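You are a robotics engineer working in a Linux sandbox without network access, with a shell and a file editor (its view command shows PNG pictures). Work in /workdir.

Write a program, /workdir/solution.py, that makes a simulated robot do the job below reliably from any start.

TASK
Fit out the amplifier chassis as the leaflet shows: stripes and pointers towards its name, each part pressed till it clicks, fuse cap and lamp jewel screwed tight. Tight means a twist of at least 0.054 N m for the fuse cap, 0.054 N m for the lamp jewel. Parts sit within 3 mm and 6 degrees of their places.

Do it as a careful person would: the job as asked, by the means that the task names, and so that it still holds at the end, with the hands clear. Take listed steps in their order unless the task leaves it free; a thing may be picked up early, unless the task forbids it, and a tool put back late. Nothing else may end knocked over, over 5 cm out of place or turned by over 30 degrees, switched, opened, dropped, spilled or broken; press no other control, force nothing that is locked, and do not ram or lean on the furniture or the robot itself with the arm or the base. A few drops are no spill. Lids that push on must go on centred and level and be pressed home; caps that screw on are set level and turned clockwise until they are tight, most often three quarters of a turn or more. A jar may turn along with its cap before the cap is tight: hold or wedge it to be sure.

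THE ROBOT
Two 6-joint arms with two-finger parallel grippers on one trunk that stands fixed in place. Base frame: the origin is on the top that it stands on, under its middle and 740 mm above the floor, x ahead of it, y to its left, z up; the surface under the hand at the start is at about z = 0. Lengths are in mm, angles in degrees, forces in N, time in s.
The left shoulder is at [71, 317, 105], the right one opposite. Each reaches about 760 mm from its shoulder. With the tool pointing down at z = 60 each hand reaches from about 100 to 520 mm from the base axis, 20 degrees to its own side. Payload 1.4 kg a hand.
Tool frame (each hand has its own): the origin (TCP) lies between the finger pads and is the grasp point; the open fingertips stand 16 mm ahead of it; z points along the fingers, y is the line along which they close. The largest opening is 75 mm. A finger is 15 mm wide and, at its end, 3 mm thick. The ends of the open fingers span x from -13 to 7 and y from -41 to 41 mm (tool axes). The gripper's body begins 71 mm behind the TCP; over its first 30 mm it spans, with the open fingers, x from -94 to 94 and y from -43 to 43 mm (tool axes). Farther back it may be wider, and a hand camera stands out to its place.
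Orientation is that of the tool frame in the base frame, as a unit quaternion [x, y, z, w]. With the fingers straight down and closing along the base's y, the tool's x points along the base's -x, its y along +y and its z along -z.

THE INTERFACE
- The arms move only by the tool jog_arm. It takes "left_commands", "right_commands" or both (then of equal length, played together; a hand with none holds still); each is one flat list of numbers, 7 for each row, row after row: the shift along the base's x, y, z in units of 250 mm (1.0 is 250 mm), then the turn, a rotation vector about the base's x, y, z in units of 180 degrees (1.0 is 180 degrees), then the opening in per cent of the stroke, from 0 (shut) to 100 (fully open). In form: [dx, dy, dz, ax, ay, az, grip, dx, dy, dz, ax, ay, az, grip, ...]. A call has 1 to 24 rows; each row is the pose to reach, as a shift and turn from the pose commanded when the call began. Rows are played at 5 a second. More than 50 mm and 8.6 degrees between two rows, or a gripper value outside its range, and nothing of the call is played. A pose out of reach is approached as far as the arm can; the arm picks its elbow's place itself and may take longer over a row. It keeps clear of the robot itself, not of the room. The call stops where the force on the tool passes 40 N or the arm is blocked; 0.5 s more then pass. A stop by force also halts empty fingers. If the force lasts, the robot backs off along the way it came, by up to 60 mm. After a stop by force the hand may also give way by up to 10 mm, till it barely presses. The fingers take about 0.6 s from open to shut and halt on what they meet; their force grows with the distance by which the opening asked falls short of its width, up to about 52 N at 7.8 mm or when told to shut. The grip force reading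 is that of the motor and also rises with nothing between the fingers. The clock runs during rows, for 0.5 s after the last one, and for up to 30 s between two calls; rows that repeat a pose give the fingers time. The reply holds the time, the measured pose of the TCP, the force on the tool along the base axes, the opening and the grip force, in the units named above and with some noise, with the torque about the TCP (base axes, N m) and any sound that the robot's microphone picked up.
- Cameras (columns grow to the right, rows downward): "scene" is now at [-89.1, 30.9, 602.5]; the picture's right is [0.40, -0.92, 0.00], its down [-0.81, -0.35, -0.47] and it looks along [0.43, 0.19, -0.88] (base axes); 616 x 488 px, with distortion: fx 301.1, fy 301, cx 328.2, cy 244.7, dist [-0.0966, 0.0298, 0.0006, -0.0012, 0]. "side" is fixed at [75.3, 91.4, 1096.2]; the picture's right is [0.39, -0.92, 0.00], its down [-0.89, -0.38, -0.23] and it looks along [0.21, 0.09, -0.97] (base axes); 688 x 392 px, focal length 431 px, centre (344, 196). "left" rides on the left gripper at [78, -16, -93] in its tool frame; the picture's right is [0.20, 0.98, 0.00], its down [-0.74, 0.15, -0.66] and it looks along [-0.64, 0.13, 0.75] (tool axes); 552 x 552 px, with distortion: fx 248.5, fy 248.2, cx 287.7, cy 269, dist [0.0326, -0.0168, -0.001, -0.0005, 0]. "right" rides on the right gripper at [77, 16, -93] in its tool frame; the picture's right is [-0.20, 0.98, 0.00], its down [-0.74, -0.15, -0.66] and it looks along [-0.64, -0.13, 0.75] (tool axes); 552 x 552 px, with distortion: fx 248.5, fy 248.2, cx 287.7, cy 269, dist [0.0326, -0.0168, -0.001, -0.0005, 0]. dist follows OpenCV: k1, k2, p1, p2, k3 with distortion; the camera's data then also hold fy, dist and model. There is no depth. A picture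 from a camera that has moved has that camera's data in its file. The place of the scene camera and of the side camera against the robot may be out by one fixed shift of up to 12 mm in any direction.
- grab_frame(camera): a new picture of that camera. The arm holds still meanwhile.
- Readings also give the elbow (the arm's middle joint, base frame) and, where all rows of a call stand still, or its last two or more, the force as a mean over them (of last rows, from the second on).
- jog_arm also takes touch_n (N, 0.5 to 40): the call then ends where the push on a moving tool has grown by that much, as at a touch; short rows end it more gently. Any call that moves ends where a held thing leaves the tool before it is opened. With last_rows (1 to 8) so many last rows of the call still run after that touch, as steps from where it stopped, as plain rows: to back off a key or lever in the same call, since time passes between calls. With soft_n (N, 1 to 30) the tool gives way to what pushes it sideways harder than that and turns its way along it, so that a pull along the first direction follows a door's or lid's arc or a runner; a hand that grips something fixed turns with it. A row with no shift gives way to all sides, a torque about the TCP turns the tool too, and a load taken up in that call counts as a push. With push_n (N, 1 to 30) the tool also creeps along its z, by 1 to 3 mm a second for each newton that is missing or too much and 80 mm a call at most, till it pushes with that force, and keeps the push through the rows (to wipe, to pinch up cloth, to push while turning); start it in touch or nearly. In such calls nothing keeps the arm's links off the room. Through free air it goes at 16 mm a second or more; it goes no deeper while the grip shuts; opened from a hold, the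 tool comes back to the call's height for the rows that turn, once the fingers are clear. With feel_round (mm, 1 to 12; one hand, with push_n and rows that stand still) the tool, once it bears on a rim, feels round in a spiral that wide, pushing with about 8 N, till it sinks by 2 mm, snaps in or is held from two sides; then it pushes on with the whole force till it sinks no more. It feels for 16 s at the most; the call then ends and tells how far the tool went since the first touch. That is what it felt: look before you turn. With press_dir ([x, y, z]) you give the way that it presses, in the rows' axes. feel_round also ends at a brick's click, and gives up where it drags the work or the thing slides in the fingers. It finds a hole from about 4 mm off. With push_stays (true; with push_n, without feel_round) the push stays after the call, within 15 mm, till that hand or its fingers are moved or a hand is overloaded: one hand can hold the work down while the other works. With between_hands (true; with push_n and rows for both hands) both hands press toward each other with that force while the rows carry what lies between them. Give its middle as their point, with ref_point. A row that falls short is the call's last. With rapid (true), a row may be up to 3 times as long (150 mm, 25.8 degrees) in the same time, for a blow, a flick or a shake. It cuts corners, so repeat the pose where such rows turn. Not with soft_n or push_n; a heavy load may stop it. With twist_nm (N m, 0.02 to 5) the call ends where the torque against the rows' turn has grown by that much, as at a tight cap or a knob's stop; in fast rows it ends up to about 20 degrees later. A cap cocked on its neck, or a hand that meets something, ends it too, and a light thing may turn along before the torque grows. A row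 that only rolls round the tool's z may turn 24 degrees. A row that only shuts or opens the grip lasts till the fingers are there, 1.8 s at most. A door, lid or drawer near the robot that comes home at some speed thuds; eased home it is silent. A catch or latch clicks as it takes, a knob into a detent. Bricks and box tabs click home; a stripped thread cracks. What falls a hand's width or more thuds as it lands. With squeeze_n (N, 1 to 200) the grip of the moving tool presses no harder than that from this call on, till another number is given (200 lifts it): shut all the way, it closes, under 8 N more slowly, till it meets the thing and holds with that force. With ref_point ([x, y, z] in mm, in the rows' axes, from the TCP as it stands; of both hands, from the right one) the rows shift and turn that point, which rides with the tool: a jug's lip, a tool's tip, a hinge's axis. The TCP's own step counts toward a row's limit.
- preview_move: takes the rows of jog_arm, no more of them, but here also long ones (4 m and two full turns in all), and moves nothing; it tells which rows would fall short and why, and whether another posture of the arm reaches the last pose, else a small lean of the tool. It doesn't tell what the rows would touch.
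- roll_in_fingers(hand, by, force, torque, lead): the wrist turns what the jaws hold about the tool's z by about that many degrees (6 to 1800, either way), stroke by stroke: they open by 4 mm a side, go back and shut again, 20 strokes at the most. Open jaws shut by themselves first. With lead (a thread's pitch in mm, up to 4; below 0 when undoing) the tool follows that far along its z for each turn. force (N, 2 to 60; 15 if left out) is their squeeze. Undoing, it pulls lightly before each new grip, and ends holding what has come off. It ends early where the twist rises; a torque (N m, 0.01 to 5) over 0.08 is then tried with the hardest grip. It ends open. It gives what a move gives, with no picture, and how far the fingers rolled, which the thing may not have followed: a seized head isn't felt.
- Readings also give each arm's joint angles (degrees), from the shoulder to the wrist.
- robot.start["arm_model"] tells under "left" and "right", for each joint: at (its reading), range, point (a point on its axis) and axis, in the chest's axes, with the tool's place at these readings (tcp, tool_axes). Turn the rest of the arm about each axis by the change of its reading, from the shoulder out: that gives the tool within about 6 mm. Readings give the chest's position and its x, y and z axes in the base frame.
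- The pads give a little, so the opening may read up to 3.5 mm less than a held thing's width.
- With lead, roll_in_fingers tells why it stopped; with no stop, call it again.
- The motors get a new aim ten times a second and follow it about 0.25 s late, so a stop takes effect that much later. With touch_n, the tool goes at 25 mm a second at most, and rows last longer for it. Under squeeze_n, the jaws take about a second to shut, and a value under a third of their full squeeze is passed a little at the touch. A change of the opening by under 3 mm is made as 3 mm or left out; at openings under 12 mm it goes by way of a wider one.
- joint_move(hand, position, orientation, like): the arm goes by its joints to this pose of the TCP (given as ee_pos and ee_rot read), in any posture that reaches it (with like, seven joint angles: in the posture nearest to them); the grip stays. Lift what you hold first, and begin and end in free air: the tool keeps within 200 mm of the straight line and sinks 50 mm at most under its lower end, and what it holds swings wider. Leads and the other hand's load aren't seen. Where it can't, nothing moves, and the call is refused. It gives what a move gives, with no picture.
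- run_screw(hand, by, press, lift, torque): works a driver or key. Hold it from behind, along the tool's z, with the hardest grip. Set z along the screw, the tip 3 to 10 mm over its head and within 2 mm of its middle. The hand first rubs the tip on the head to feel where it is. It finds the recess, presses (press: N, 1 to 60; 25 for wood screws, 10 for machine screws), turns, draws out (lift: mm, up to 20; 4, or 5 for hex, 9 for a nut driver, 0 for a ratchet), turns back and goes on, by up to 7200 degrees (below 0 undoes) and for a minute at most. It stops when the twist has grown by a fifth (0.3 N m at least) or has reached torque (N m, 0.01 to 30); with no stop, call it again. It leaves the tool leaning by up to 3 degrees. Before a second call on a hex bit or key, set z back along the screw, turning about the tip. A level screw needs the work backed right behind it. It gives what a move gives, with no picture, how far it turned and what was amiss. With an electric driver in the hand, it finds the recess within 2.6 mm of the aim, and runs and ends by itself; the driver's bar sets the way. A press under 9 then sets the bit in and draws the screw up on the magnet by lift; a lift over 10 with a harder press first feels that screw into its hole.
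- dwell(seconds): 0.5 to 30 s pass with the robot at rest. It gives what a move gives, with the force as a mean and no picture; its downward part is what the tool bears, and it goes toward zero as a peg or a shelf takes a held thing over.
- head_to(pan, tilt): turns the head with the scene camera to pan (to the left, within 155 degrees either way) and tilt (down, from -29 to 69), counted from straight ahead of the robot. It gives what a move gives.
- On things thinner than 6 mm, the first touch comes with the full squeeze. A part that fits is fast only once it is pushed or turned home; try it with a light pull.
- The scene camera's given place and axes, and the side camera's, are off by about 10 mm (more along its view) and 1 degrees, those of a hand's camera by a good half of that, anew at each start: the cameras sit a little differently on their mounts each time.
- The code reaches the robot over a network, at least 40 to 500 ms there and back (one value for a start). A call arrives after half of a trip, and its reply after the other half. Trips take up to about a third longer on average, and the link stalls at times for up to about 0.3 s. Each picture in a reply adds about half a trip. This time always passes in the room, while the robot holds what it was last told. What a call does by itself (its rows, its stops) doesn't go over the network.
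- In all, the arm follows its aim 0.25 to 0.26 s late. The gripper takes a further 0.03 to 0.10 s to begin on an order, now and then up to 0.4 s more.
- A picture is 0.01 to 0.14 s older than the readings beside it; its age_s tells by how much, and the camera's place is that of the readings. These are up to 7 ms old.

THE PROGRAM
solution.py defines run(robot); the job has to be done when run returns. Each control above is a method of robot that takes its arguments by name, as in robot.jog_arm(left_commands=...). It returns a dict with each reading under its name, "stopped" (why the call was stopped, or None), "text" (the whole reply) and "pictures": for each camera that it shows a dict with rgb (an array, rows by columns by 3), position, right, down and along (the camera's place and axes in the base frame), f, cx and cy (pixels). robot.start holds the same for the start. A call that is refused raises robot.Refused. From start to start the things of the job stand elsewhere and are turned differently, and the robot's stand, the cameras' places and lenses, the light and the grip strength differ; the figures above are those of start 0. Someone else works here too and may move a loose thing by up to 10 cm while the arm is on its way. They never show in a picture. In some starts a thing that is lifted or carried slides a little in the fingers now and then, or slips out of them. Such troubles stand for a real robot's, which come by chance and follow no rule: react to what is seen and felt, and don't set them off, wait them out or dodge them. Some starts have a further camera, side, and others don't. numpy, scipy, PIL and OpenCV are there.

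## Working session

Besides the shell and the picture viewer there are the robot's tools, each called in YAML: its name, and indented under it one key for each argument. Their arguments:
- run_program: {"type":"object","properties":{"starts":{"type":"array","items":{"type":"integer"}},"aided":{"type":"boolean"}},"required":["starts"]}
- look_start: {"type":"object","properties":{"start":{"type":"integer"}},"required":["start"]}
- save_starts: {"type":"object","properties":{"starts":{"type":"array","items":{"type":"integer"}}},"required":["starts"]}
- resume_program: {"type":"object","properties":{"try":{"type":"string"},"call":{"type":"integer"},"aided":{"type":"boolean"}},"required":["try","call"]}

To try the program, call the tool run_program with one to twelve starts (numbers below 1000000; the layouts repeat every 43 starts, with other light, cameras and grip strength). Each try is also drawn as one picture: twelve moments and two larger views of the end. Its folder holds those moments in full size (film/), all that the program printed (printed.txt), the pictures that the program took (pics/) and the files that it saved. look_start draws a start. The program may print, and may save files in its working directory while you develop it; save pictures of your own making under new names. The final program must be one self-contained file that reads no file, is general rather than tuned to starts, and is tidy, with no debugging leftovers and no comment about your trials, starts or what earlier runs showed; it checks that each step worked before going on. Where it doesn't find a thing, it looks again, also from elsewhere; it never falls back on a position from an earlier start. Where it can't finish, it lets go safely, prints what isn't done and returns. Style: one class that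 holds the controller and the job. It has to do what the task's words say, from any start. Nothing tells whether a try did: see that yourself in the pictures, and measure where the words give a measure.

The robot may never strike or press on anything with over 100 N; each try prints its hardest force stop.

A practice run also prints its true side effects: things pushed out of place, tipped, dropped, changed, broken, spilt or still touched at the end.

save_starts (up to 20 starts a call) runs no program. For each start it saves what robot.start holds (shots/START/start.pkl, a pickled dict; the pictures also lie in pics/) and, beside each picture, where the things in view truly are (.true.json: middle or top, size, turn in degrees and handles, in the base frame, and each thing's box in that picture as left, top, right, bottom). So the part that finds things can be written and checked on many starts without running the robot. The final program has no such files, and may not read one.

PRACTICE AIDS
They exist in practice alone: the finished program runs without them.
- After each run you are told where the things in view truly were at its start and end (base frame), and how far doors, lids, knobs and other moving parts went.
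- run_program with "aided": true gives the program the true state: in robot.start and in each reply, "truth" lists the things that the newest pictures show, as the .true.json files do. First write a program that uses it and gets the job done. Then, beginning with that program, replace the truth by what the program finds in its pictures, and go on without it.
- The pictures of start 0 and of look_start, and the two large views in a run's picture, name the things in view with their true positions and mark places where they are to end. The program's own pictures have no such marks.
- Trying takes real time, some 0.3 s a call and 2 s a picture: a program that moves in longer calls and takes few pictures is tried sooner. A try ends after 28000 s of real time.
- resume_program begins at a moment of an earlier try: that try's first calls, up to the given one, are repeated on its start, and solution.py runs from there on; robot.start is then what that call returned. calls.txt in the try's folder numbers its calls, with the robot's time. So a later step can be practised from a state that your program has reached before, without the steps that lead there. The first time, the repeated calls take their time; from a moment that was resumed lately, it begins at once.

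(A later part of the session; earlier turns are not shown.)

```bash
cd /workdir && cat src/g_find.py
```

```text
    # ------------------------------------------------------------ measuring a part

    def hidden(self, view, points, part):
        """Which of these points lie outside a view, or behind the hand, the chassis or another part."""
        eye = view.pose[:3, 3]
        pixels = project(view, points)
        hidden = ((pixels < 3) | (pixels > np.array(view.grey.shape[::-1]) - 4)).any(1)
        hidden |= self.behind_chassis(view, points)
        distances = np.linalg.norm(points - eye, axis=1, keepdims=True)
        steps = np.arange(70, 165, 2.5)
        rays = eye + ((points - eye) / distances)[:, None] * steps[:, None]
        hidden |= (inside_gripper(view.opening, carry(inverse(view.tool), rays)) & (steps < distances - 3)).any(1)
        rays = np.linspace(points, eye, 50)[1:]
        for other in self.parts:
            if other is not part and other.pose is not None:
                local = carry(inverse(other.pose), rays)
                if np.hypot(local[::2, ::8, 0], local[::2, ::8, 1]).min(initial=99) < 35:
                    hidden |= inside_body(other.kind.profile, local, 1.0).any(0)
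        return hidden

    def part_outline(self, view, part, pose, shape, striped=False):
        """Points and tangents of the edges that a part at this pose shows in a view, in the part's frame."""
        eye = carry(inverse(pose), view.pose[None, :3, 3])[0]
        points, tangents = body_outline(shape, eye)
        if striped:
            points, tangents = (np.vstack(pair) for pair in zip((points, tangents), stripe_outline(part.kind)))
        shown = ~behind_body(shape, points, eye) & ~self.hidden(view, carry(pose, points), part)
        if shape is part.kind:
            shown &= points[:, 2] >= part.sunk - 1
        return points[shown], tangents[shown]

    def shape_of(self, part):
        """The shape that a part shows where it stands: with the holder or socket, if it sticks in one."""
        if part.spot and part.kind.holder:
            fixture = part.spot.fixture
            return with_fixture(part.kind, fixture, self.fixture_pose(part.spot)[2, 3] + fixture.kind.height - part.foot)
        return part.kind

    def fit_part(self, part, pose, views, spread, frame=None, shape=None, striped=False, reaches=(10, 4, 2)):
        """Lays a part's outline on the edges of the views, moving it within a spread about a frame.

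        Returns its pose and the share of its outline that lies on an edge."""
        frame = pose if frame is None else frame
        within = inverse(frame) @ pose

        def outlines(step):
            moved = frame @ to_pose(step)
            for view in views:
                points, tangents = self.part_outline(view, part, moved @ within, shape or part.kind, striped)
                yield view, moved, carry(within, points), tangents @ within[:3, :3].T, np.zeros(len(points))

        step, _, support = fit_outline(outlines, np.array(spread, float), reaches)
        return frame @ to_pose(step) @ within, support

    # ------------------------------------------------------------ finding a part

    def ground(self, points):
        """Height of the table, of a tray's floor or of the chassis' top under these points."""
        heights = np.zeros(points.shape[:-1])
        for name, half, top in (("left", TRAY_HALF, TRAY_FLOOR), ("right", TRAY_HALF, TRAY_FLOOR),
                                ("chassis", FURNITURE[0][1:4:2], CHASSIS_TOP)):
            heights[(np.abs(carry(inverse(self.place(name)), points)[..., :2]) < half).all(-1)] = top
        return heights

    def prepare(self, views, part):
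        """Prepares views for a part: their tints, and the pixels that nothing else accounts for."""
        shapes = [carry(other.pose, other.kind.hull) for other in self.parts if other is not part and other.pose is not None]
        shapes += [self.leaflet(30), *(carry(self.chassis, box_points(*box, 0, top, 30)) for *box, top in FURNITURE[1:])]
        shapes += [shape + [*base[:2], 0] for base in self.base.values()
                   for shape in (turned_points([(62, 0), (62, 150)], 30), box_points(*BASE_PLATE, 0, 8, 30))]
        if part.kind.clarity < 1:
            shapes += [carry(self.chassis @ shift(*place), box_points(-2 - tall / 2, 2 + tall / 2, -2 - wide / 2, 2 + wide / 2, 0, 0, 30))
                       for _, place, wide, tall in MARKS]
            shapes += [carry(self.fixture_pose(spot), spot.fixture.kind.hull + 4 * unit(spot.fixture.kind.hull * [1, 1, 0] + 1e-6))
                       for spot in self.seats + self.holders if spot.fixture and spot.fixture.name not in (part.kind.holder, part.kind.socket)]
        box, lid = (carry(self.chassis, box_points(*FURNITURE[0][:4], low, 0, 30)) for low in (-CHASSIS_TOP, 0))
        for view in views:
            if not hasattr(view, "tints"):
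                view.tints = tints(view.rgb / view.grey_level)
            view.open = np.ones_like(view.free)
            for shape, value in ((box, 0), (lid, 1), *((shape, 0) for shape in shapes)):
                ahead = shape[(shape - view.pose[:3, 3]) @ view.pose[:3, 2] > 10]
                if len(ahead):
                    cv2.fillConvexPoly(view.open, cv2.convexHull(np.round(project(view, ahead)).astype(np.int32)), value)
            view.open *= view.free

    def paint_scores(self, kind, poses, views, benefit=0.12):
        """How well the views show a kind's colours on it, and not beside it, at each of these poses (up to 1).

        What no view shows gets some benefit of the doubt."""
        feet, axes = poses[:, None, :3, 3].astype(np.float32), poses[:, None, :3, 2].astype(np.float32)
        front, aside, height, tint, share = kind.dabs.T
        total, seen = 0.0, 0.0
        for view in views:
            across = unit(np.cross(axes, view.pose[:3, 3].astype(np.float32) - feet))
            points = feet + front[:, None] * np.cross(across, axes) + aside[:, None] * across + height[:, None] * axes
            column, row = np.moveaxis(np.rint(project(view, points)).astype(np.int32), -1, 0)
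            row, column = row.clip(0, len(view.open) - 1), column.clip(0, view.open.shape[1] - 1)
            total += view.tints[tint.astype(int), row, column] * view.open[row, column]
            seen += view.open[row, column]
        return (total + benefit) / (seen + 0.3) @ share

    def candidates(self, part, views, centre, reach):
        """The few poses round a place, upright or lying, at which the views show a part's colours best."""
        kind = part.kind
        spots = level_grid([*centre[:2], 0], reach, reach, 4).reshape(-1, 3)
        poses = [shift(*spots[:, :2].T, self.ground(spots))]
        spots = level_grid([*centre[:2], 0], reach, reach, 4 + kind.radius / 3).reshape(-1, 3)
        lying = turn("z", np.arange(0, 360, 15)) @ turn("y", 90) @ shift(0, 0, -kind.height / 2)
        poses.append((shift(*spots[:, :2].T, self.ground(spots) + kind.radius)[:, None] @ lying).reshape(-1, 4, 4))
        for group, spread in zip(poses, ((4, 4, 1, 1, 1, 0), (5, 5, 5, 10, 10, 0))):
            scores = np.concatenate([self.paint_scores(kind, chunk, views) for chunk in np.array_split(group, 8)])
            middles = carry(group, [(0, 0, kind.height / 2)])[:, 0]
            ranges = np.array([np.linalg.norm((middles - base)[:, :2], axis=1) for base in self.base.values()]).min(0)
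            scores[(ranges > 620) | (middles[:, 0] < 40)] = -1
            for point in part.rejected:
                scores[np.linalg.norm(middles - point, axis=1) < kind.radius + 6] = -1
            for _ in range(3):
                best = scores.argmax()
                if scores[best] < 0.25:
                    break
                frame, down = group[best] @ shift(0, 0, kind.height / 2), shift(0, 0, -kind.height / 2)
                step = search(lambda steps: self.paint_scores(kind, frame @ to_pose(steps) @ down, views)
                              - 0.004 * ((steps / np.add(spread, 1e-9)) ** 2).sum(1), np.array(spread), 4, 600)
                yield frame @ to_pose(step) @ down
                alike = group[:, :3, 2] @ group[best, :3, 2] > 0
                scores[alike & (np.linalg.norm(middles - middles[best], axis=1) < kind.height / 2 + 5)] = -1

    def judge(self, part, pose, views):
        """A part's pose fitted to the views, how well they show its colours there, and how much of its outline."""
        if is_upright(pose):
            pose, _ = self.fit_part(part, pose, views, (2.5, 2.5, 0.2, 0.1, 0.1, 0), level(part.kind, pose), self.shape_of(part))
        else:
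            pose, _ = self.fit_part(part, pose, views, (2, 2, 2, 0, 2, 3), level(part.kind, pose))
        return pose, *self.evidence(part, pose, views)

    def judge_lying(self, part, pose, views):
        """Like judge, for a rough pose of a part that lies flat or leans on something."""
        kind, found = part.kind, []
        flat = level(kind, pose)
        flat[2, 3] = self.ground(flat[None, :3, 3])[0]
        starts = [(flat @ kind.lying, 0.04)]
        if len(views) > 1:
            leans = flat @ shift(0, 0, kind.radius + 0.15 * kind.height) @ turn("y", [72, 108]) @ shift(0, 0, -kind.height / 2)
            starts += [(start, 1) for start in (pose, *leans)]
        for start, leaning in starts:
            for size, reaches in ((1, (20, 10)), (0.5, (8, 4, 2))):
                spread = size * np.array((7, 7, 5 * leaning, 0, 8 * leaning, 11))
                start, _ = self.fit_part(part, start, views, spread, level(kind, start), reaches=reaches)
            paint, support = self.evidence(part, start, views)
            found.append((support + 0.3 * paint - 0.03 * leaning, start, paint, support))
        return max(found, key=lambda fit: fit[0])[1:]

    def evidence(self, part, pose, views):
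        """How well the views show a part's colours at a pose, and how much of its outline."""
        counts = [len(self.part_outline(view, part, pose, part.kind)[0]) for view in views]
        supports = [self.fit_part(part, pose, [view], (1.5, 1.5, 1.5, 0.3, 0.3, 0.3), level(part.kind, pose), reaches=(5, 2))[1]
                    for view in views]
        support = np.dot(counts, supports) / (sum(counts) + 10) / part.kind.clarity
        return self.paint_scores(part.kind, pose[None], views, 0.02)[0], support

    def stripe_scores(self, part, view, yaws):
        """For each turn of a part: how well a view shows its stripe there, and how much of it the view could show."""
        line = stripe_line(part.kind, 2.5)[1:-1]
        lines = carry(turn("z", yaws), np.vstack([line + [0, k * (STRIPE_WIDTH / 2 + 2), 0] for k in (0, -1, 1)]))
        middles = lines[:, :len(line)].reshape(-1, 3)
        eye = carry(inverse(part.pose), view.pose[None, :3, 3])[0]
        facing = (unit(middles * [1, 1, 0]) * unit(eye - middles)).sum(1) > 0.1
        shown = (facing & ~self.hidden(view, carry(part.pose, middles), part)).reshape(len(yaws), -1)
        values = sample(np.float32(view.tints[TINTS.index("yellow")]), project(view, carry(part.pose, lines)))
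        on, left, right = np.split(values, 3, 1)
        return ((on - np.maximum(left, right)).clip(0) * shown).mean(1), shown.mean(1)

    def find_stripe(self, part, views):
        """Turns a part's pose to where the views show its stripe, or else to where they could not have shown it.

        The turn counts as known once a view has faced the stripe from near by."""
        yaws = np.arange(-180, 180, 3)
        totals, shown = np.swapaxes([self.stripe_scores(part, view, yaws) for view in views], 0, 1)
        scores = np.convolve(np.tile(totals.sum(0) / (shown.sum(0) + 0.2), 3), [0.25, 0.5, 0.25], "same")[len(yaws):-len(yaws)]
        best = scores.argmax()
        if scores[best] < 0.22:
            part.turn_known &= shown[:, yaws == 0].max() < 0.7 or not facing_stripe(part.pose, views)
            if not part.turn_known:
                seen = np.convolve(np.tile(shown.sum(0), 3), np.ones(15) / 15, "same")[len(yaws):-len(yaws)]
                part.pose = part.pose @ turn("z", yaws[(seen + np.abs(yaws) / 900).argmin()])
            return
        pose = part.pose @ turn("z", yaws[best])
        facing = facing_stripe(pose, [view for view, total in zip(views, totals) if total[best] > 0.15])
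        if facing:
            fits = [self.fit_part(part, pose, [view], (0.3, 0.3, 0, 0, 0, 4), None, self.shape_of(part), True, (3, 2))[0] for view in facing]
            yaw = np.median([heading((inverse(pose) @ fit)[:3, 0]) for fit in fits]) + yaws[best]
            part.pose = part.pose @ turn("z", yaw / 3 if part.turn_known and abs(yaw) < 6.5 else yaw)
            part.turn_known = True
        elif not part.turn_known or abs(yaws[best]) > 30:
            part.pose, part.turn_known = pose, False

    def find_pointer(self, part, views):
        """Turns a part's pose to where the nearest clear view shows the dark line on its top."""
        dabs = np.array([(-radius, aside, part.kind.height + 0.4) for aside in (0, -0.5, 0.5, -1.8, 1.8) for radius in range(1, 10)])
        steps = np.array(list(product(range(-4, 5), range(-4, 5), range(-180, 180, 8))))
        top = carry(part.pose, dabs[:1])
        distance = lambda view: np.linalg.norm(view.pose[:3, 3] - top)

        def score(view, steps):
            x, y, yaw = steps.T
            poses = part.pose @ shift(x, y, 0) @ turn("z", yaw)
            shades = np.log(sample(view.grey, project(view, carry(poses, dabs))) + 15).reshape(len(steps), 5, -1)
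            return (shades[:, 3:].min(1) - shades[:, :3].mean(1)).clip(-0.1).mean(1) - 0.004 * (x * x + y * y)

        for view in sorted(views, key=distance):
            if distance(view) < 280 and not self.hidden(view, top, part).any():
                best = steps[score(view, steps).argmax()]
                best = best + search(lambda changes: score(view, best + changes), np.array([0.5, 0.5, 5]), 5, 400)
                part.turn_known = score(view, best[None])[0] > 0.4
                if part.turn_known:
                    part.pose = part.pose @ turn("z", best[2])
                    return

    def find_turn(self, part, views):
        (self.find_pointer if part.kind.pointer else self.find_stripe)(part, views)

    def inspect(self, part):
        """Looks at a standing part from the side where its stripe is thought to be, till its turn is known."""
        views = []
        while len(views) < 4 and not part.turn_known:
            stripe = carry(part.pose, [(0, 0, part.kind.stem + 10)])[0]
            views.append(self.look(stripe, 165, views, [part], unit(-part.pose[:3, 0] + [0, 0, 1.2])))
            if not self.measure(part, views):
                self.lose(part)
                raise Setback(f"a {part.kind.name} is not where it was")

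    def resting(self, part):
        """The pose that a part has by what it stands on or in; a lying part's is taken as it is."""
        if not is_upright(part.pose):
            return part.pose
        return shift(*(self.where(part.spot) if part.spot else part.pose)[:2, 3], part.foot) @ turn("z", heading(part.pose[:3, 0]))

    def measure(self, part, views, least=0.3):
        """Measures a resting part anew. False if the views don't show it where it was."""
        self.prepare(views, part)
        start = self.resting(part)
        pose, paint, support = self.judge(part, start, views)
        if support + 0.3 * np.clip(paint, 0, 0.5) < least:
            return False
        part.pose = pose
        if part.kind.pointed and is_upright(pose):
            self.find_turn(part, views)
        if part.spot:
            part.pose = shift(*(start - pose)[:3, 3] / 2) @ part.pose
        return True

    def best_match(self, part, views, expected, reach):
        """The pose round an expected one at which the views show a part best, or None."""
        self.prepare(views, part)
        rivals = [other for other in self.parts if other is not part and other.pose is not None]
        centre, best = level(part.kind, expected)[:3, 3], (-np.inf, None)
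        for part.pose in (expected, *self.candidates(part, views, centre, reach)):
            self.note_support(part)
            if all(np.linalg.norm(middle(part) - point) > part.kind.radius + 3 for point in part.rejected):
                part.pose, paint, support = (self.judge if is_upright(part.pose) else self.judge_lying)(part, self.resting(part), views)
                sureness = min(paint + 1.6 * support, 5 * paint, 4.5 * support)
                rank = sureness - np.linalg.norm(middle(part) - centre) / 500
                if sureness > 0.85 and rank > best[0] and not any(overlap(part, other) for other in rivals):
                    best = (rank, part.pose)
        part.pose = None
        return best[1]

    def look(self, point, distance, earlier=(), without=(), side=None):
        """A view of a point, by the nearer hand if it can."""
        nearer = min(HANDS, key=lambda hand: np.linalg.norm(self.base[hand] - point))
        for hand in (nearer, self.other(nearer)):
            try:
                self.set_opening(hand, OPEN)
                return self.look_at(hand, point, distance, earlier, without, side)
            except Setback as setback:
                last = setback
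        raise last

    def lose(self, part):
        part.lost_at.append(part.pose)
        part.pose, part.turn_known = None, False

    def locate(self, part, views=()):
        """Looks for a missing part, first round the place where it was last, then further and further away.

        If that fails, the next search begins where it first went missing."""
        last = level(part.kind, part.lost_at[-1])[:3, 3]
        views = list(views) if sum(in_sight(view, last[None])[0] for view in views) > 1 else []
        rounds = [(0, 0)] * 2 + [radius * turn("z", angle)[:2, 0] for radius in (110, 220) for angle in range(90, 450, 60)]
        for offset in rounds:
            spot = last + [*offset, 0]
            spot[2] = self.ground(spot[None])[0] + 20
            self.unseen = [turned_points([(200, part.kind.height + 15), (0, part.kind.height + 15)], 1.3) + last * [1, 1, 0]]
            try:
                match = self.best_match(part, views, part.lost_at[-1], 280) if views else None
                if match is not None:
                    if self.confirm(part, match):
                        part.trusted = np.linalg.norm(middle(part) - last) < 8
                        return
                    part.rejected.append(level(part.kind, match)[:3, 3])
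                for _ in range(1 if views else 2):
                    views = [*views[-4:], self.look(spot, 210, views[-2:])]
            except Setback:
                continue
            finally:
                self.unseen = []
        part.rejected, part.lost_at = part.rejected * (len(part.lost_at) > 1), part.lost_at[:1]
        raise Setback(f"a {part.kind.name} is not to be found")

    def confirm(self, part, pose):
        """Takes two close views of where a part seems to be, and measures it if it is there."""
        part.pose, views = pose, []
        try:
            for _ in range(2):
                views.append(self.look(middle(part), 165, views, [part]))
        except Setback:
            part.pose = None
            return False
        part.pose = self.best_match(part, views, pose, 30)
        if part.pose is not None:
            self.note_support(part)
            if is_upright(part.pose) and not self.measure(part, views):
                part.pose = None
        return part.pose is not None

    def note_support(self, part):
        """Notes from a part's pose whether it stands in a holder or a socket, and how high."""
        part.sunk, part.foot, part.spot = 0, self.ground(part.pose[None, :3, 3])[0], None
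        part.inspected = part.trusted = False
        for spot in self.seats + self.holders:
            gap = self.where(spot)[:3, 3] - part.pose[:3, 3]
            if suits(spot, part) and is_upright(part.pose) and np.linalg.norm(gap[:2]) < 5:
                rest = part.kind.rest if spot.final else 0
                part.sunk, part.foot, part.spot = spot.sunk - rest, self.where(spot)[2, 3] + rest, spot
```

```bash
cd /workdir && cat src/b_const.py src/b_kinds.py; sed -n 345,489p src/c_math.py
```

```text
# ---------------------------------------------------------------- the robot (mm, degrees)

OPEN = 75.0
TCP_OFFSET = (44.0, 0.0, 166.3)
# Calibration of an arm: six joint offsets, the step from the camera's nominal tool frame to the
# true one, how far joints 2 to 5 sag for each metre of lever that the hand's weight has, the base's step.
CALIBRATION_MEAN = np.array([0.0] * 12 + [0.9, 0.9, 5.4, 3.3] + [0.0, 0.0, 0.0, 0.0, -0.8])
CALIBRATION_SPREAD = np.array([2.0] * 6 + [5.0] * 3 + [0.6] * 3 + [0.5, 0.6, 1.5, 1.5] + [12.0] * 3 + [0.5, 0.6])
# What the calibration leaves unexplained at the TCP, mostly play in the joints.
WOBBLE = np.array([0.6, 0.6, 0.4, 0.2, 0.2, 0.2])
# A fading shake of all joints leaves them in the middle of their friction.
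SHAKE = np.outer([0.6, 0.6, -0.5, -0.5, 0.4, 0.4, -0.3, -0.3, 0.2, 0.2, -0.1, -0.1, 0, 0], [1, 1, -1, 1, 1, 1])
# A slight wobble of all joints lets a part that is being lowered find its socket.
DITHER = np.array([0.3, 0.3, -0.4, 0.7, 0.6, 0.4])
# How far each joint gives way (degrees for each N m).
GIVE = np.degrees(1 / np.array([80, 80, 80, 10, 10, 10]))
# Outline of the finger on the camera's side and of the other one: tool x, depth behind the pad, tool z.
FINGER_OUTLINES = (
    np.array([(-53.4, 2.5, -37.9), (-17.5, 0, 1), (-4.9, 0, 15.2), (5.4, 0, 15), (5, 2.9, 16.8),
              (5.3, 7.8, -11.2), (5.1, 25, -51.9)]),
    np.array([(-53.9, 2.4, -37.5), (-18.1, 0, 2), (-5.6, 0, 16), (4.6, 0, 16.1), (5.6, 2.4, 16),
              (5.6, 7.3, -11.2), (5.5, 22.6, -47.8), (4.2, 24.4, -59.8)]))
FINGER_ROOT = np.array([(6, 0, -17), (6, 4, -63), (6, 27, -63), (-62, 3, -57)])
# Cuts through a finger: tool z, its far edge's x, its thickness at the near and at the far edge.
FINGER_CUTS = np.array([(16, -5, 3, 3), (2, -18, 6, 4), (-14, -30, 9, 6), (-26, -42, 14, 9), (-38, -57, 20, 14),
                        (-45, -76, 23, 20), (-48, -94, 25, 24), (-62, -94, 27, 25)])
# The fingers' rail, the camera's boom, the camera and the wrist: from and to along tool x, y and z.
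HAND_BOXES = ((-94, 8, -43, 43, -80, -56), (-16, 60, -22, 22, -108, -88), (60, 96, -34, 34, -112, -72),
              (-125, 37, -81, 81, -195, -137))
PALM = ((-94, 0, -56), (8, 0, -56), (8, 0, -88), (60, 0, -88), (60, 0, -72), (96, 0, -72))
# The plate under an arm: from and to along x and y.
BASE_PLATE = (-45, 45, -110, 110)
AZIMUTHS = np.arange(0, 360, 10)
FINGER_GAP = 12.0
PARKED = np.array([-70.0, -15.0, 95.0, 70.0, 90.0, 0.0])

# ---------------------------------------------------------------- the map of heights

MAP_CORNER = np.array([-300.0, -1000.0])
MAP_CELL = 2.0
MAP_SHAPE = (650, 1000)
MARGINS = np.array([0, 2, 4, 6, 10, 14, 20, 28])

# ---------------------------------------------------------------- the chassis (origin: middle of its top)

CHASSIS_TOP = 50.0
MARK_PITCH = 0.5
# Pin holes of a socket: radius of their ring, radius of a hole, their angles.
PIN_RINGS = {"octal": (8.73, 1.3, 22.5 + 45 * np.arange(8)), "noval": (5.95, 1.0, 36 * np.arange(-4, 5))}
# Names and sockets that a camera finds its place by: what, where, width, height.
MARKS = (
    ("FILTER", (43.0, 31.27, 0), 30.7, 6.6), ("FILTER", (43.0, -30.7, 0), 30.7, 6.6),
    ("RECT", (-28.92, 107.6, 0), 23.6, 6.3), ("POWER", (-28.83, 40.05, 0), 31.2, 6.2),
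    ("POWER", (-28.83, -27.9, 0), 31.2, 6.2), ("FUSE 2A", (-24.85, -83.02, 0), 31.0, 5.6),
    ("PILOT", (-36.9, -128.2, 0), 25.6, 6.4), ("PRE 1", (-91.03, 122.76, 0), 25.8, 6.5),
    ("PRE 2", (-90.87, 70.04, 0), 25.4, 6.5), ("PRE 3", (-90.9, 17.9, 0), 25.0, 6.4),
    ("GAIN", (-90.9, -31.7, 0), 21.2, 6.2), ("TONE", (-90.85, -77.45, 0), 23.8, 6.4),
    ("LEVEL", (-90.87, -123.9, 0), 29.0, 6.6),
    *(("octal", (x, y, 14), 22, 21) for x, y in ((72, 31), (72, -31), (0, 108), (0, 40), (0, -28))),
    *(("noval", (-70, y, 11), 17, 16) for y in (122, 70, 18)))

# The chassis' box and transformers, the trays and the bin beside them: from and to along x and y, top.
FURNITURE = ((-109, 109, -148, 148, 0), (42, 102, 72, 142, 56), (42, 102, -142, -72, 56), (-170, 160, -760, -462, 25))
TRAY_HALF = (129.8, 135.1)
TRAY_OFFSET = 310.0
TRAY_FLOOR = 5.0
TRAY_RIM = 12.7
TRAY_EDGE = 2.0
# The chassis' colour in units of the trays' grey.
CHASSIS_SHADE = 0.83
# Sockets and holders: radius and height.
FIXTURES = {"octal": (17.4, 13.3), "noval": (11, 11), "ring": (9, 12.3), "post": (6.8, 20), "lamp": (6.5, 17),
            "shaft": (3, 15)}

# ---------------------------------------------------------------- the parts (origin: foot; stripe and pointer face -x)

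TINTS = ("dark", "smoky", "blue", "red", "cream", "yellow", "glinting")
OCTAL_FOOT = ((0, 0), (3.9, 0), (3.9, 14))
STRIPE_WIDTH = 4.4
# profile: radius and height; rims: heights of its sharp edges; stripe: radius, from and to which height;
# pointer: it has a dark line on its top; paints: radius, from and to which height, tint;
# grips: heights to take it at; depth: how far ahead of the TCP it is held; bare: the fingertips stay above this height;
# stem: how deep it sits in its socket; rest: how far above its seat it stays unless pressed or screwed;
# clarity: how well its outline shows; blur: by how much a wrong pose may by chance fit a picture of it better than the right one;
# push: what presses it home (N); slots: where it waits (tray, x, y, height); seats: where it goes on the chassis.
KINDS = {
    "filter capacitor": dict(
        profile=(*OCTAL_FOOT, (16, 14), (16, 21), (16.4, 21.1), (16.4, 73), (15.6, 74.8), (12.5, 76.2), (0, 76.2)),
        rims=(14, 21, 76.2), stripe=(16.5, 14.6, 70),
        paints=((16, 14, 18, "dark"), (16, 28, 70, "blue")), blur=0.04,
        grips=(37, 50, 64), side_grips=(27, 39, 52, 66), depth=0, bare=15, squeeze=40,
        holder="octal", socket="octal", stem=14, rest=7.5, push=20,
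        slots=[("left", 0, y, 7) for y in (-80, 80)], seats=[(72, -31, 0), (72, 31, 0)]),
    "power valve": dict(
        profile=(*OCTAL_FOOT, (15.9, 14), (15.9, 36.8), (14.6, 36.9), (14.6, 79), (13.2, 83.4), (7.8, 89.2), (0, 91.8)),
        rims=(14, 36.8), stripe=(16.1, 14.3, 34.7),
        paints=((15, 16, 34, "dark"), (8, 44, 76, "dark")), blur=0.06,
        grips=(56, 70), side_grips=(26, 48, 60, 72), depth=0, bare=37, squeeze=30,
        holder="octal", socket="octal", stem=14, rest=7.5, push=26,
        slots=[("left", 77, y, 7) for y in (-80, 0)], seats=[(0, -28, 0), (0, 40, 0)]),
    "rectifier valve": dict(
        profile=(*OCTAL_FOOT, (16.2, 14), (16.2, 36.8), (14.1, 36.9), (17.2, 47.4), (19.6, 63), (18.2, 70.6),
                 (13.5, 80.6), (12.9, 89), (10, 93.8), (0, 99)),
        rims=(14, 36.8), stripe=(16.4, 14.4, 34.8),
        paints=((16, 16, 34, "red"), (8, 46, 70, "dark")), blur=0.06,
        grips=(63,), side_grips=(25, 63, 84), depth=0, bare=15, squeeze=30,
        holder="octal", socket="octal", stem=14, rest=7.5, push=26,
        slots=[("left", 77, 80, 7)], seats=[(0, 108, 0)]),
    "preamp valve": dict(
        profile=((0, 0), (6, 0), (6, 9), (10.6, 9), (10.6, 47), (9, 50.8), (1.2, 55.5), (1.1, 59), (0, 59)),
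        rims=(), stripe=(10.8, 9.7, 42.9),
        paints=((6, 20, 46, "dark"), (7, 14, 48, "glinting")), blur=0.12,
        grips=(28, 38), side_grips=(18, 29, 40), depth=0, bare=10, squeeze=30,
        holder="noval", socket="noval", stem=9, rest=6, push=20,
        slots=[("left", -77, y, 9) for y in (-80, 0, 80)], seats=[(-70, y, 2) for y in (18, 70, 122)]),
    "valve shield": dict(
        profile=((0, 1), (12.8, 1), (12.8, 13), (12.8, 14.6), (12.8, 52.4), (12.8, 54), (12.8, 65.6), (5.6, 65.6), (0, 65.6)),
        rims=(13, 14.6, 52.4, 54, 65.6), stripe=None,
        paints=((12, 6, 56, "smoky"), (0, 65.6, 65.6, "dark")), blur=0.05,
        grips=(38, 52), side_grips=(20, 38, 56), depth=0, bare=2, squeeze=60,
        holder=None, socket=None, stem=62, rest=3.5, push=26,
        slots=[("right", 77, y, 5) for y in (80, 0, -80)], seats=[(-70, y, -1.5) for y in (122, 70, 18)]),
    "glass fuse": dict(
        profile=((0, 0), (2.9, 0), (2.9, 33), (0, 33)),
        rims=(33,), stripe=None,
        paints=((1, 28, 31, "glinting"), (1, 2, 5, "glinting"), (1, 29, 32, "glinting")), clarity=0.7, blur=0.22,
        grips=(28,), side_grips=(16, 27), depth=11, bare=22, squeeze=25,
        holder="ring", socket="post", stem=20.5, rest=0, push=0,
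        slots=[("right", -77, 80, 5)], seats=[(-4, -83, 0)]),
    "lamp jewel": dict(
        profile=((0, 0), (10.6, 0), (10.6, 17.7), (8.9, 20), (0, 20)),
        rims=(17.7,), stripe=None,
        paints=((8, 12, 19, "red"),), blur=0.05,
        grips=(11,), side_grips=(10,), depth=7, bare=1.5, squeeze=25,
        holder=None, socket="lamp", stem=16, rest=3, push=0,
        slots=[("right", -77, -80, 5)], seats=[(-16, -128, 1)]),
    "fuse cap": dict(
        profile=((0, 0), (11.1, 0), (11.1, 21.7), (8.6, 24.4), (0, 24.4)),
        rims=(21.7,), stripe=None,
        paints=((10, 5, 22, "dark"),), blur=0.06,
        grips=(14,), side_grips=(12,), depth=5, bare=2, squeeze=25,
        holder=None, socket="post", stem=8.5, rest=3, push=0,
        slots=[("right", -77, 0, 5)], seats=[(-4, -83, 12)]),
    "control knob": dict(
        profile=((0, 0), (13.5, 0), (13.5, 4), (10, 4), (10, 19.9), (0, 19.9)),
        rims=(4, 19.9), stripe=None, pointer=True,
        paints=((9, 6, 19, "cream"),), blur=0.05,
        grips=(15.5,), side_grips=(13,), depth=7.5, bare=6.5, squeeze=40,
        holder=None, socket="shaft", stem=15, rest=4.3, push=20,
        slots=[("right", 0, y, 5) for y in (80, 0, -80)], seats=[(-70, y, 0) for y in (-32, -78, -124)]),
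}

# ---------------------------------------------------------------- the job

LEAFLET = (("filter capacitor",), ("power valve", "rectifier valve"), ("preamp valve",), ("valve shield",),
           ("glass fuse",), ("lamp jewel", "fuse cap"), ("control knob",))
# The first views: hand, what it looks at (in the chassis' frame), from how far.
SURVEY = (("right", (-30, -70, 0), 190), ("right", (-30, -70, 0), 190), ("right", (0, -290, -30), 210),
          ("right", (30, -310, -30), 210), ("right", (-20, -330, -30), 210),
          ("left", (-30, 50, 0), 190), ("left", (-30, 50, 0), 190), ("left", (0, 290, -20), 220),
          ("left", (30, 330, -20), 220), ("left", (40, 430, -30), 220), ("left", (0, 440, -30), 220))
# What the hands keep clear of till they have seen the parts: from and to along x and y, top.
UNSEEN = ((-160, 170, 150, 560, 62), (-130, 130, -445, -175, 25))
RISE = 12.0
# How far ahead of the TCP a part may be held that is taken from the side.
SIDE_DEPTHS = (7, 11.5)
# What a move costs more that ends in a stopover, in which the hand's camera does not see the part's stripe,
# or whose grasp is much like one that has just failed.
DETOUR, BLIND, FAILED = 6.0, 3.0, 6.0
# The cost of a move from which on it pays to take a neighbour out of the way first.
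AWKWARD = 40.0
# How far (mm, degrees) the command may lie beyond the tool in a push; any further, and the arm counts as blocked.
MOST_LEAD = np.array([135, 25])
# Where a part is tried, in turn, round the place where its socket is seen: along the camera's sight and across it.
PECKS = ((0, 0), (1.8, 0), (-1.8, 0), (0, 1.5), (0, -1.5), (3.5, 0), (-3.5, 0))
# The twist beyond that of the loose thread at which a cap counts as tight (N m).
TIGHT = 0.1
MOST_TURNS = 5
MOST_MOVES = 24
    rays = points[:, None] + unit(eye - points)[:, None] * np.geomspace(1.5, 70, 16)[:, None]
    return inside_body(kind.profile, rays, -0.3).any(1)


def map_cells(points):
    cells = np.rint((np.nan_to_num(points[..., :2]) - MAP_CORNER) / MAP_CELL).astype(np.int32)
    return cells[..., 0].clip(0, MAP_SHAPE[0] - 1) * MAP_SHAPE[1] + cells[..., 1].clip(0, MAP_SHAPE[1] - 1)


def height_layers(clouds):
    """For each margin, the height above which a point is that far clear of the table and of all the clouds."""
    heights = np.zeros(MAP_SHAPE, np.float32)
    for cloud in clouds:
        np.maximum.at(heights.reshape(-1), map_cells(cloud), cloud[:, 2].astype(np.float32))
    layers = [heights]
    for growth in np.diff(MARGINS):
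        size = 2 * round(growth / MAP_CELL) + 1
        layers.append(cv2.dilate(layers[-1], cv2.getStructuringElement(cv2.MORPH_ELLIPSE, (size, size))) + float(growth))
    return np.array(layers).reshape(len(MARGINS), -1)


def clearance(layers, poses, points):
    """For each pose, the largest margin that all the points keep when it carries them; below 0 if they sink in."""
    shape, poses = poses.shape[:-2], poses.reshape(-1, 4, 4).astype(np.float32)
    result = np.empty(len(poses))
    for first in range(0, len(poses), 1000):
        chunk = poses[first:first + 1000]
        placed = np.asarray(points, np.float32) @ np.swapaxes(chunk[:, :3, :3], 1, 2) + chunk[:, None, :3, 3]
        cells, heights = map_cells(placed), placed[..., 2]
        found = np.minimum((heights - layers[0][cells]).min(1), 0)
        clear = np.flatnonzero(found >= 0)
        for margin, layer in zip(MARGINS[1:], layers[1:]):
            clear = clear[(heights[clear] >= layer[cells[clear]]).all(1)]
            found[clear] = margin
        result[first:first + 1000] = found
    return np.nan_to_num(result, nan=-99.0).reshape(shape)


def make_shape(profile, rims):
    radii, heights = np.transpose(profile)
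    return SimpleNamespace(profile=profile, rims=rims, radius=radii.max(), height=heights.max(),
                           cloud=turned_points(profile, 1.3), hull=turned_points(profile, 11))


def with_fixture(kind, fixture, top):
    """The shape of a part together with the socket or holder that it stands in, up to a height."""
    radii, heights = np.transpose(kind.profile)
    low, radius = top - fixture.kind.height, fixture.kind.radius
    profile = ((0, low), (radius, low), (radius, top), (np.interp(top, heights, radii), top),
               *(point for point in kind.profile if point[1] > top))
    return SimpleNamespace(profile=profile, rims=(low, top, *kind.rims))


def paint_dabs(kind):
    """Where a kind's colours show and where not: towards the eye, aside, height, tint, share of the score."""
    radii, heights = np.transpose(kind.profile)
    dabs = []
    for radius, low, high, tint in kind.paints:
        levels = np.linspace(low, high, 2 + int((high - low) / 14))
        share = 0.5 / len(levels) / len(kind.paints)
        for z, side in product(levels, (-1, 1)):
            beside = np.interp(z, heights, radii) + 7
            dabs.append((0.85 * radius, side * 0.5 * radius, z, TINTS.index(tint), share))
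            dabs.append((0, side * beside, min(z, kind.height - 4), TINTS.index(tint), -share / 2))
    return np.array(dabs, np.float32)


def ways_to_hold(kind, styles):
    """The tool's poses in a part's frame, by style (tilt, height and depth of the grip, lowest fingertip) and azimuth."""
    tilt, grip, depth, bare = np.transpose(styles)
    tools = shift(0, 0, grip) @ turn("y", 180 - tilt) @ shift(1.5, 0, -depth)
    tips = carry(tools, [(-5, 0, 16), (5.5, 0, 16), (-17, 0, 1)])[..., 2].min(1)
    palm = carry(tools, spread_along(PALM, 5))
    beside = np.linalg.norm(palm[..., :2], axis=-1) > kind.radius + 6
    usable = (tips >= bare) & (beside | (np.abs(palm[..., 2] - kind.height / 2) > kind.height / 2 + 6)).all(1)
    cosine, sine = np.abs(np.cos(np.radians(tilt))) + 1e-3, np.abs(np.sin(np.radians(tilt))) + 1e-3
    lengthwise = np.where(np.abs(tilt) < 90, kind.height - tips, grip + 16) + 14
    retreat = np.minimum(lengthwise / cosine, (kind.radius + 30 - depth * sine) / sine)
    cost = (np.minimum(np.abs(tilt), 70) / 45) ** 2 + (depth - kind.depth).clip(0) ** 3 / 400
    tools = turn("z", AZIMUTHS) @ tools[usable, None]
    eyes = carry(tools, [(78, 0, -93)])[..., 0, :]
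    blind = np.interp(np.abs(heading(-eyes)) + (np.linalg.norm(eyes[..., :2], axis=-1) < 45) * 90, (20, 50), (0, 1))
    return SimpleNamespace(tool=tools, retreat=retreat[usable], tilt=tilt[usable], cost=cost[usable], blind=blind)


def make_kind(name, facts):
    kind = make_shape(facts["profile"], facts["rims"])
    vars(kind).update({"pointer": False, "clarity": 1.0, **facts}, name=name)
    kind.pointed = kind.pointer or kind.stripe is not None
    kind.dabs = paint_dabs(kind)
    styles = list(product(range(-90, 91, 10), kind.grips, [kind.depth], [kind.bare]))
    kind.grasps = ways_to_hold(kind, styles)
    styles += product([*range(-130, -40, 10), *range(50, 131, 10)], kind.side_grips, np.add(SIDE_DEPTHS, max(10 - kind.radius, 0)), [-99])
    kind.side_grasps = ways_to_hold(kind, styles)
    radii, heights = np.transpose(kind.profile)
    kind.width = 2 * np.interp(kind.grips + kind.side_grips, heights, radii).min()
    kind.opening = 2 * kind.radius + FINGER_GAP
    kind.hand = np.vstack([gripper_points(kind.opening), finger_points(kind.width)])
    tilts = turn("y", np.arange(86, 101)) @ shift(0, 0, -kind.height / 2)
    lowest = carry(tilts, kind.cloud)[..., 2].min(1)
    kind.lying = shift(0, 0, -lowest.max()) @ tilts[lowest.argmax()]
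    kind.screwed = kind.rest > 0 and not kind.push
    return kind


def make_spot(landmark, local, sunk=0.0, fixture=None, kind=None):
    """A place for a part: its pose there and how deep it sits; a spot for one kind is that kind's seat."""
    return SimpleNamespace(landmark=landmark, local=local, sunk=sunk, fixture=fixture, kind=kind,
                           final=kind is not None, done=False)


def suits(spot, part):
    return spot.kind is part.kind if spot.final else spot.fixture.name == part.kind.holder


def is_seated(part):
    return part.pose is not None and part.spot is not None and part.spot.done


def middle(part):
    return carry(part.pose, [(0, 0, part.kind.height / 2)])[0]


def overlap(part, other):
    """Whether a part sticks deep in another, other than a cover on what it covers."""
    if part.kind.holder is None and part.spot and part.spot.final:
        return part.kind is other.kind and part.spot is other.spot
    body = carry(inverse(other.pose) @ part.pose, part.kind.hull * 0.7 + [0, 0, 0.15 * part.kind.height])
    return inside_body(other.kind.profile, body).mean() > 0.15


def level(kind, pose):
    """A level frame in the middle of a part with this pose; its x points the way that the part leans."""
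    return shift(*carry(pose, [(0, 0, kind.height / 2)])[0]) @ turn("z", heading(pose[:3, 2]))


def is_upright(pose):
    return pose[2, 2] > 0.96


def turn_costs(here, there):
    """From the costs of all grasps at two places: those of each move, by hand, style, azimuth and turn on the way."""
    count = len(AZIMUTHS)
    return here[..., None] + there[..., (np.arange(count)[:, None] + np.arange(count)) % count]
```

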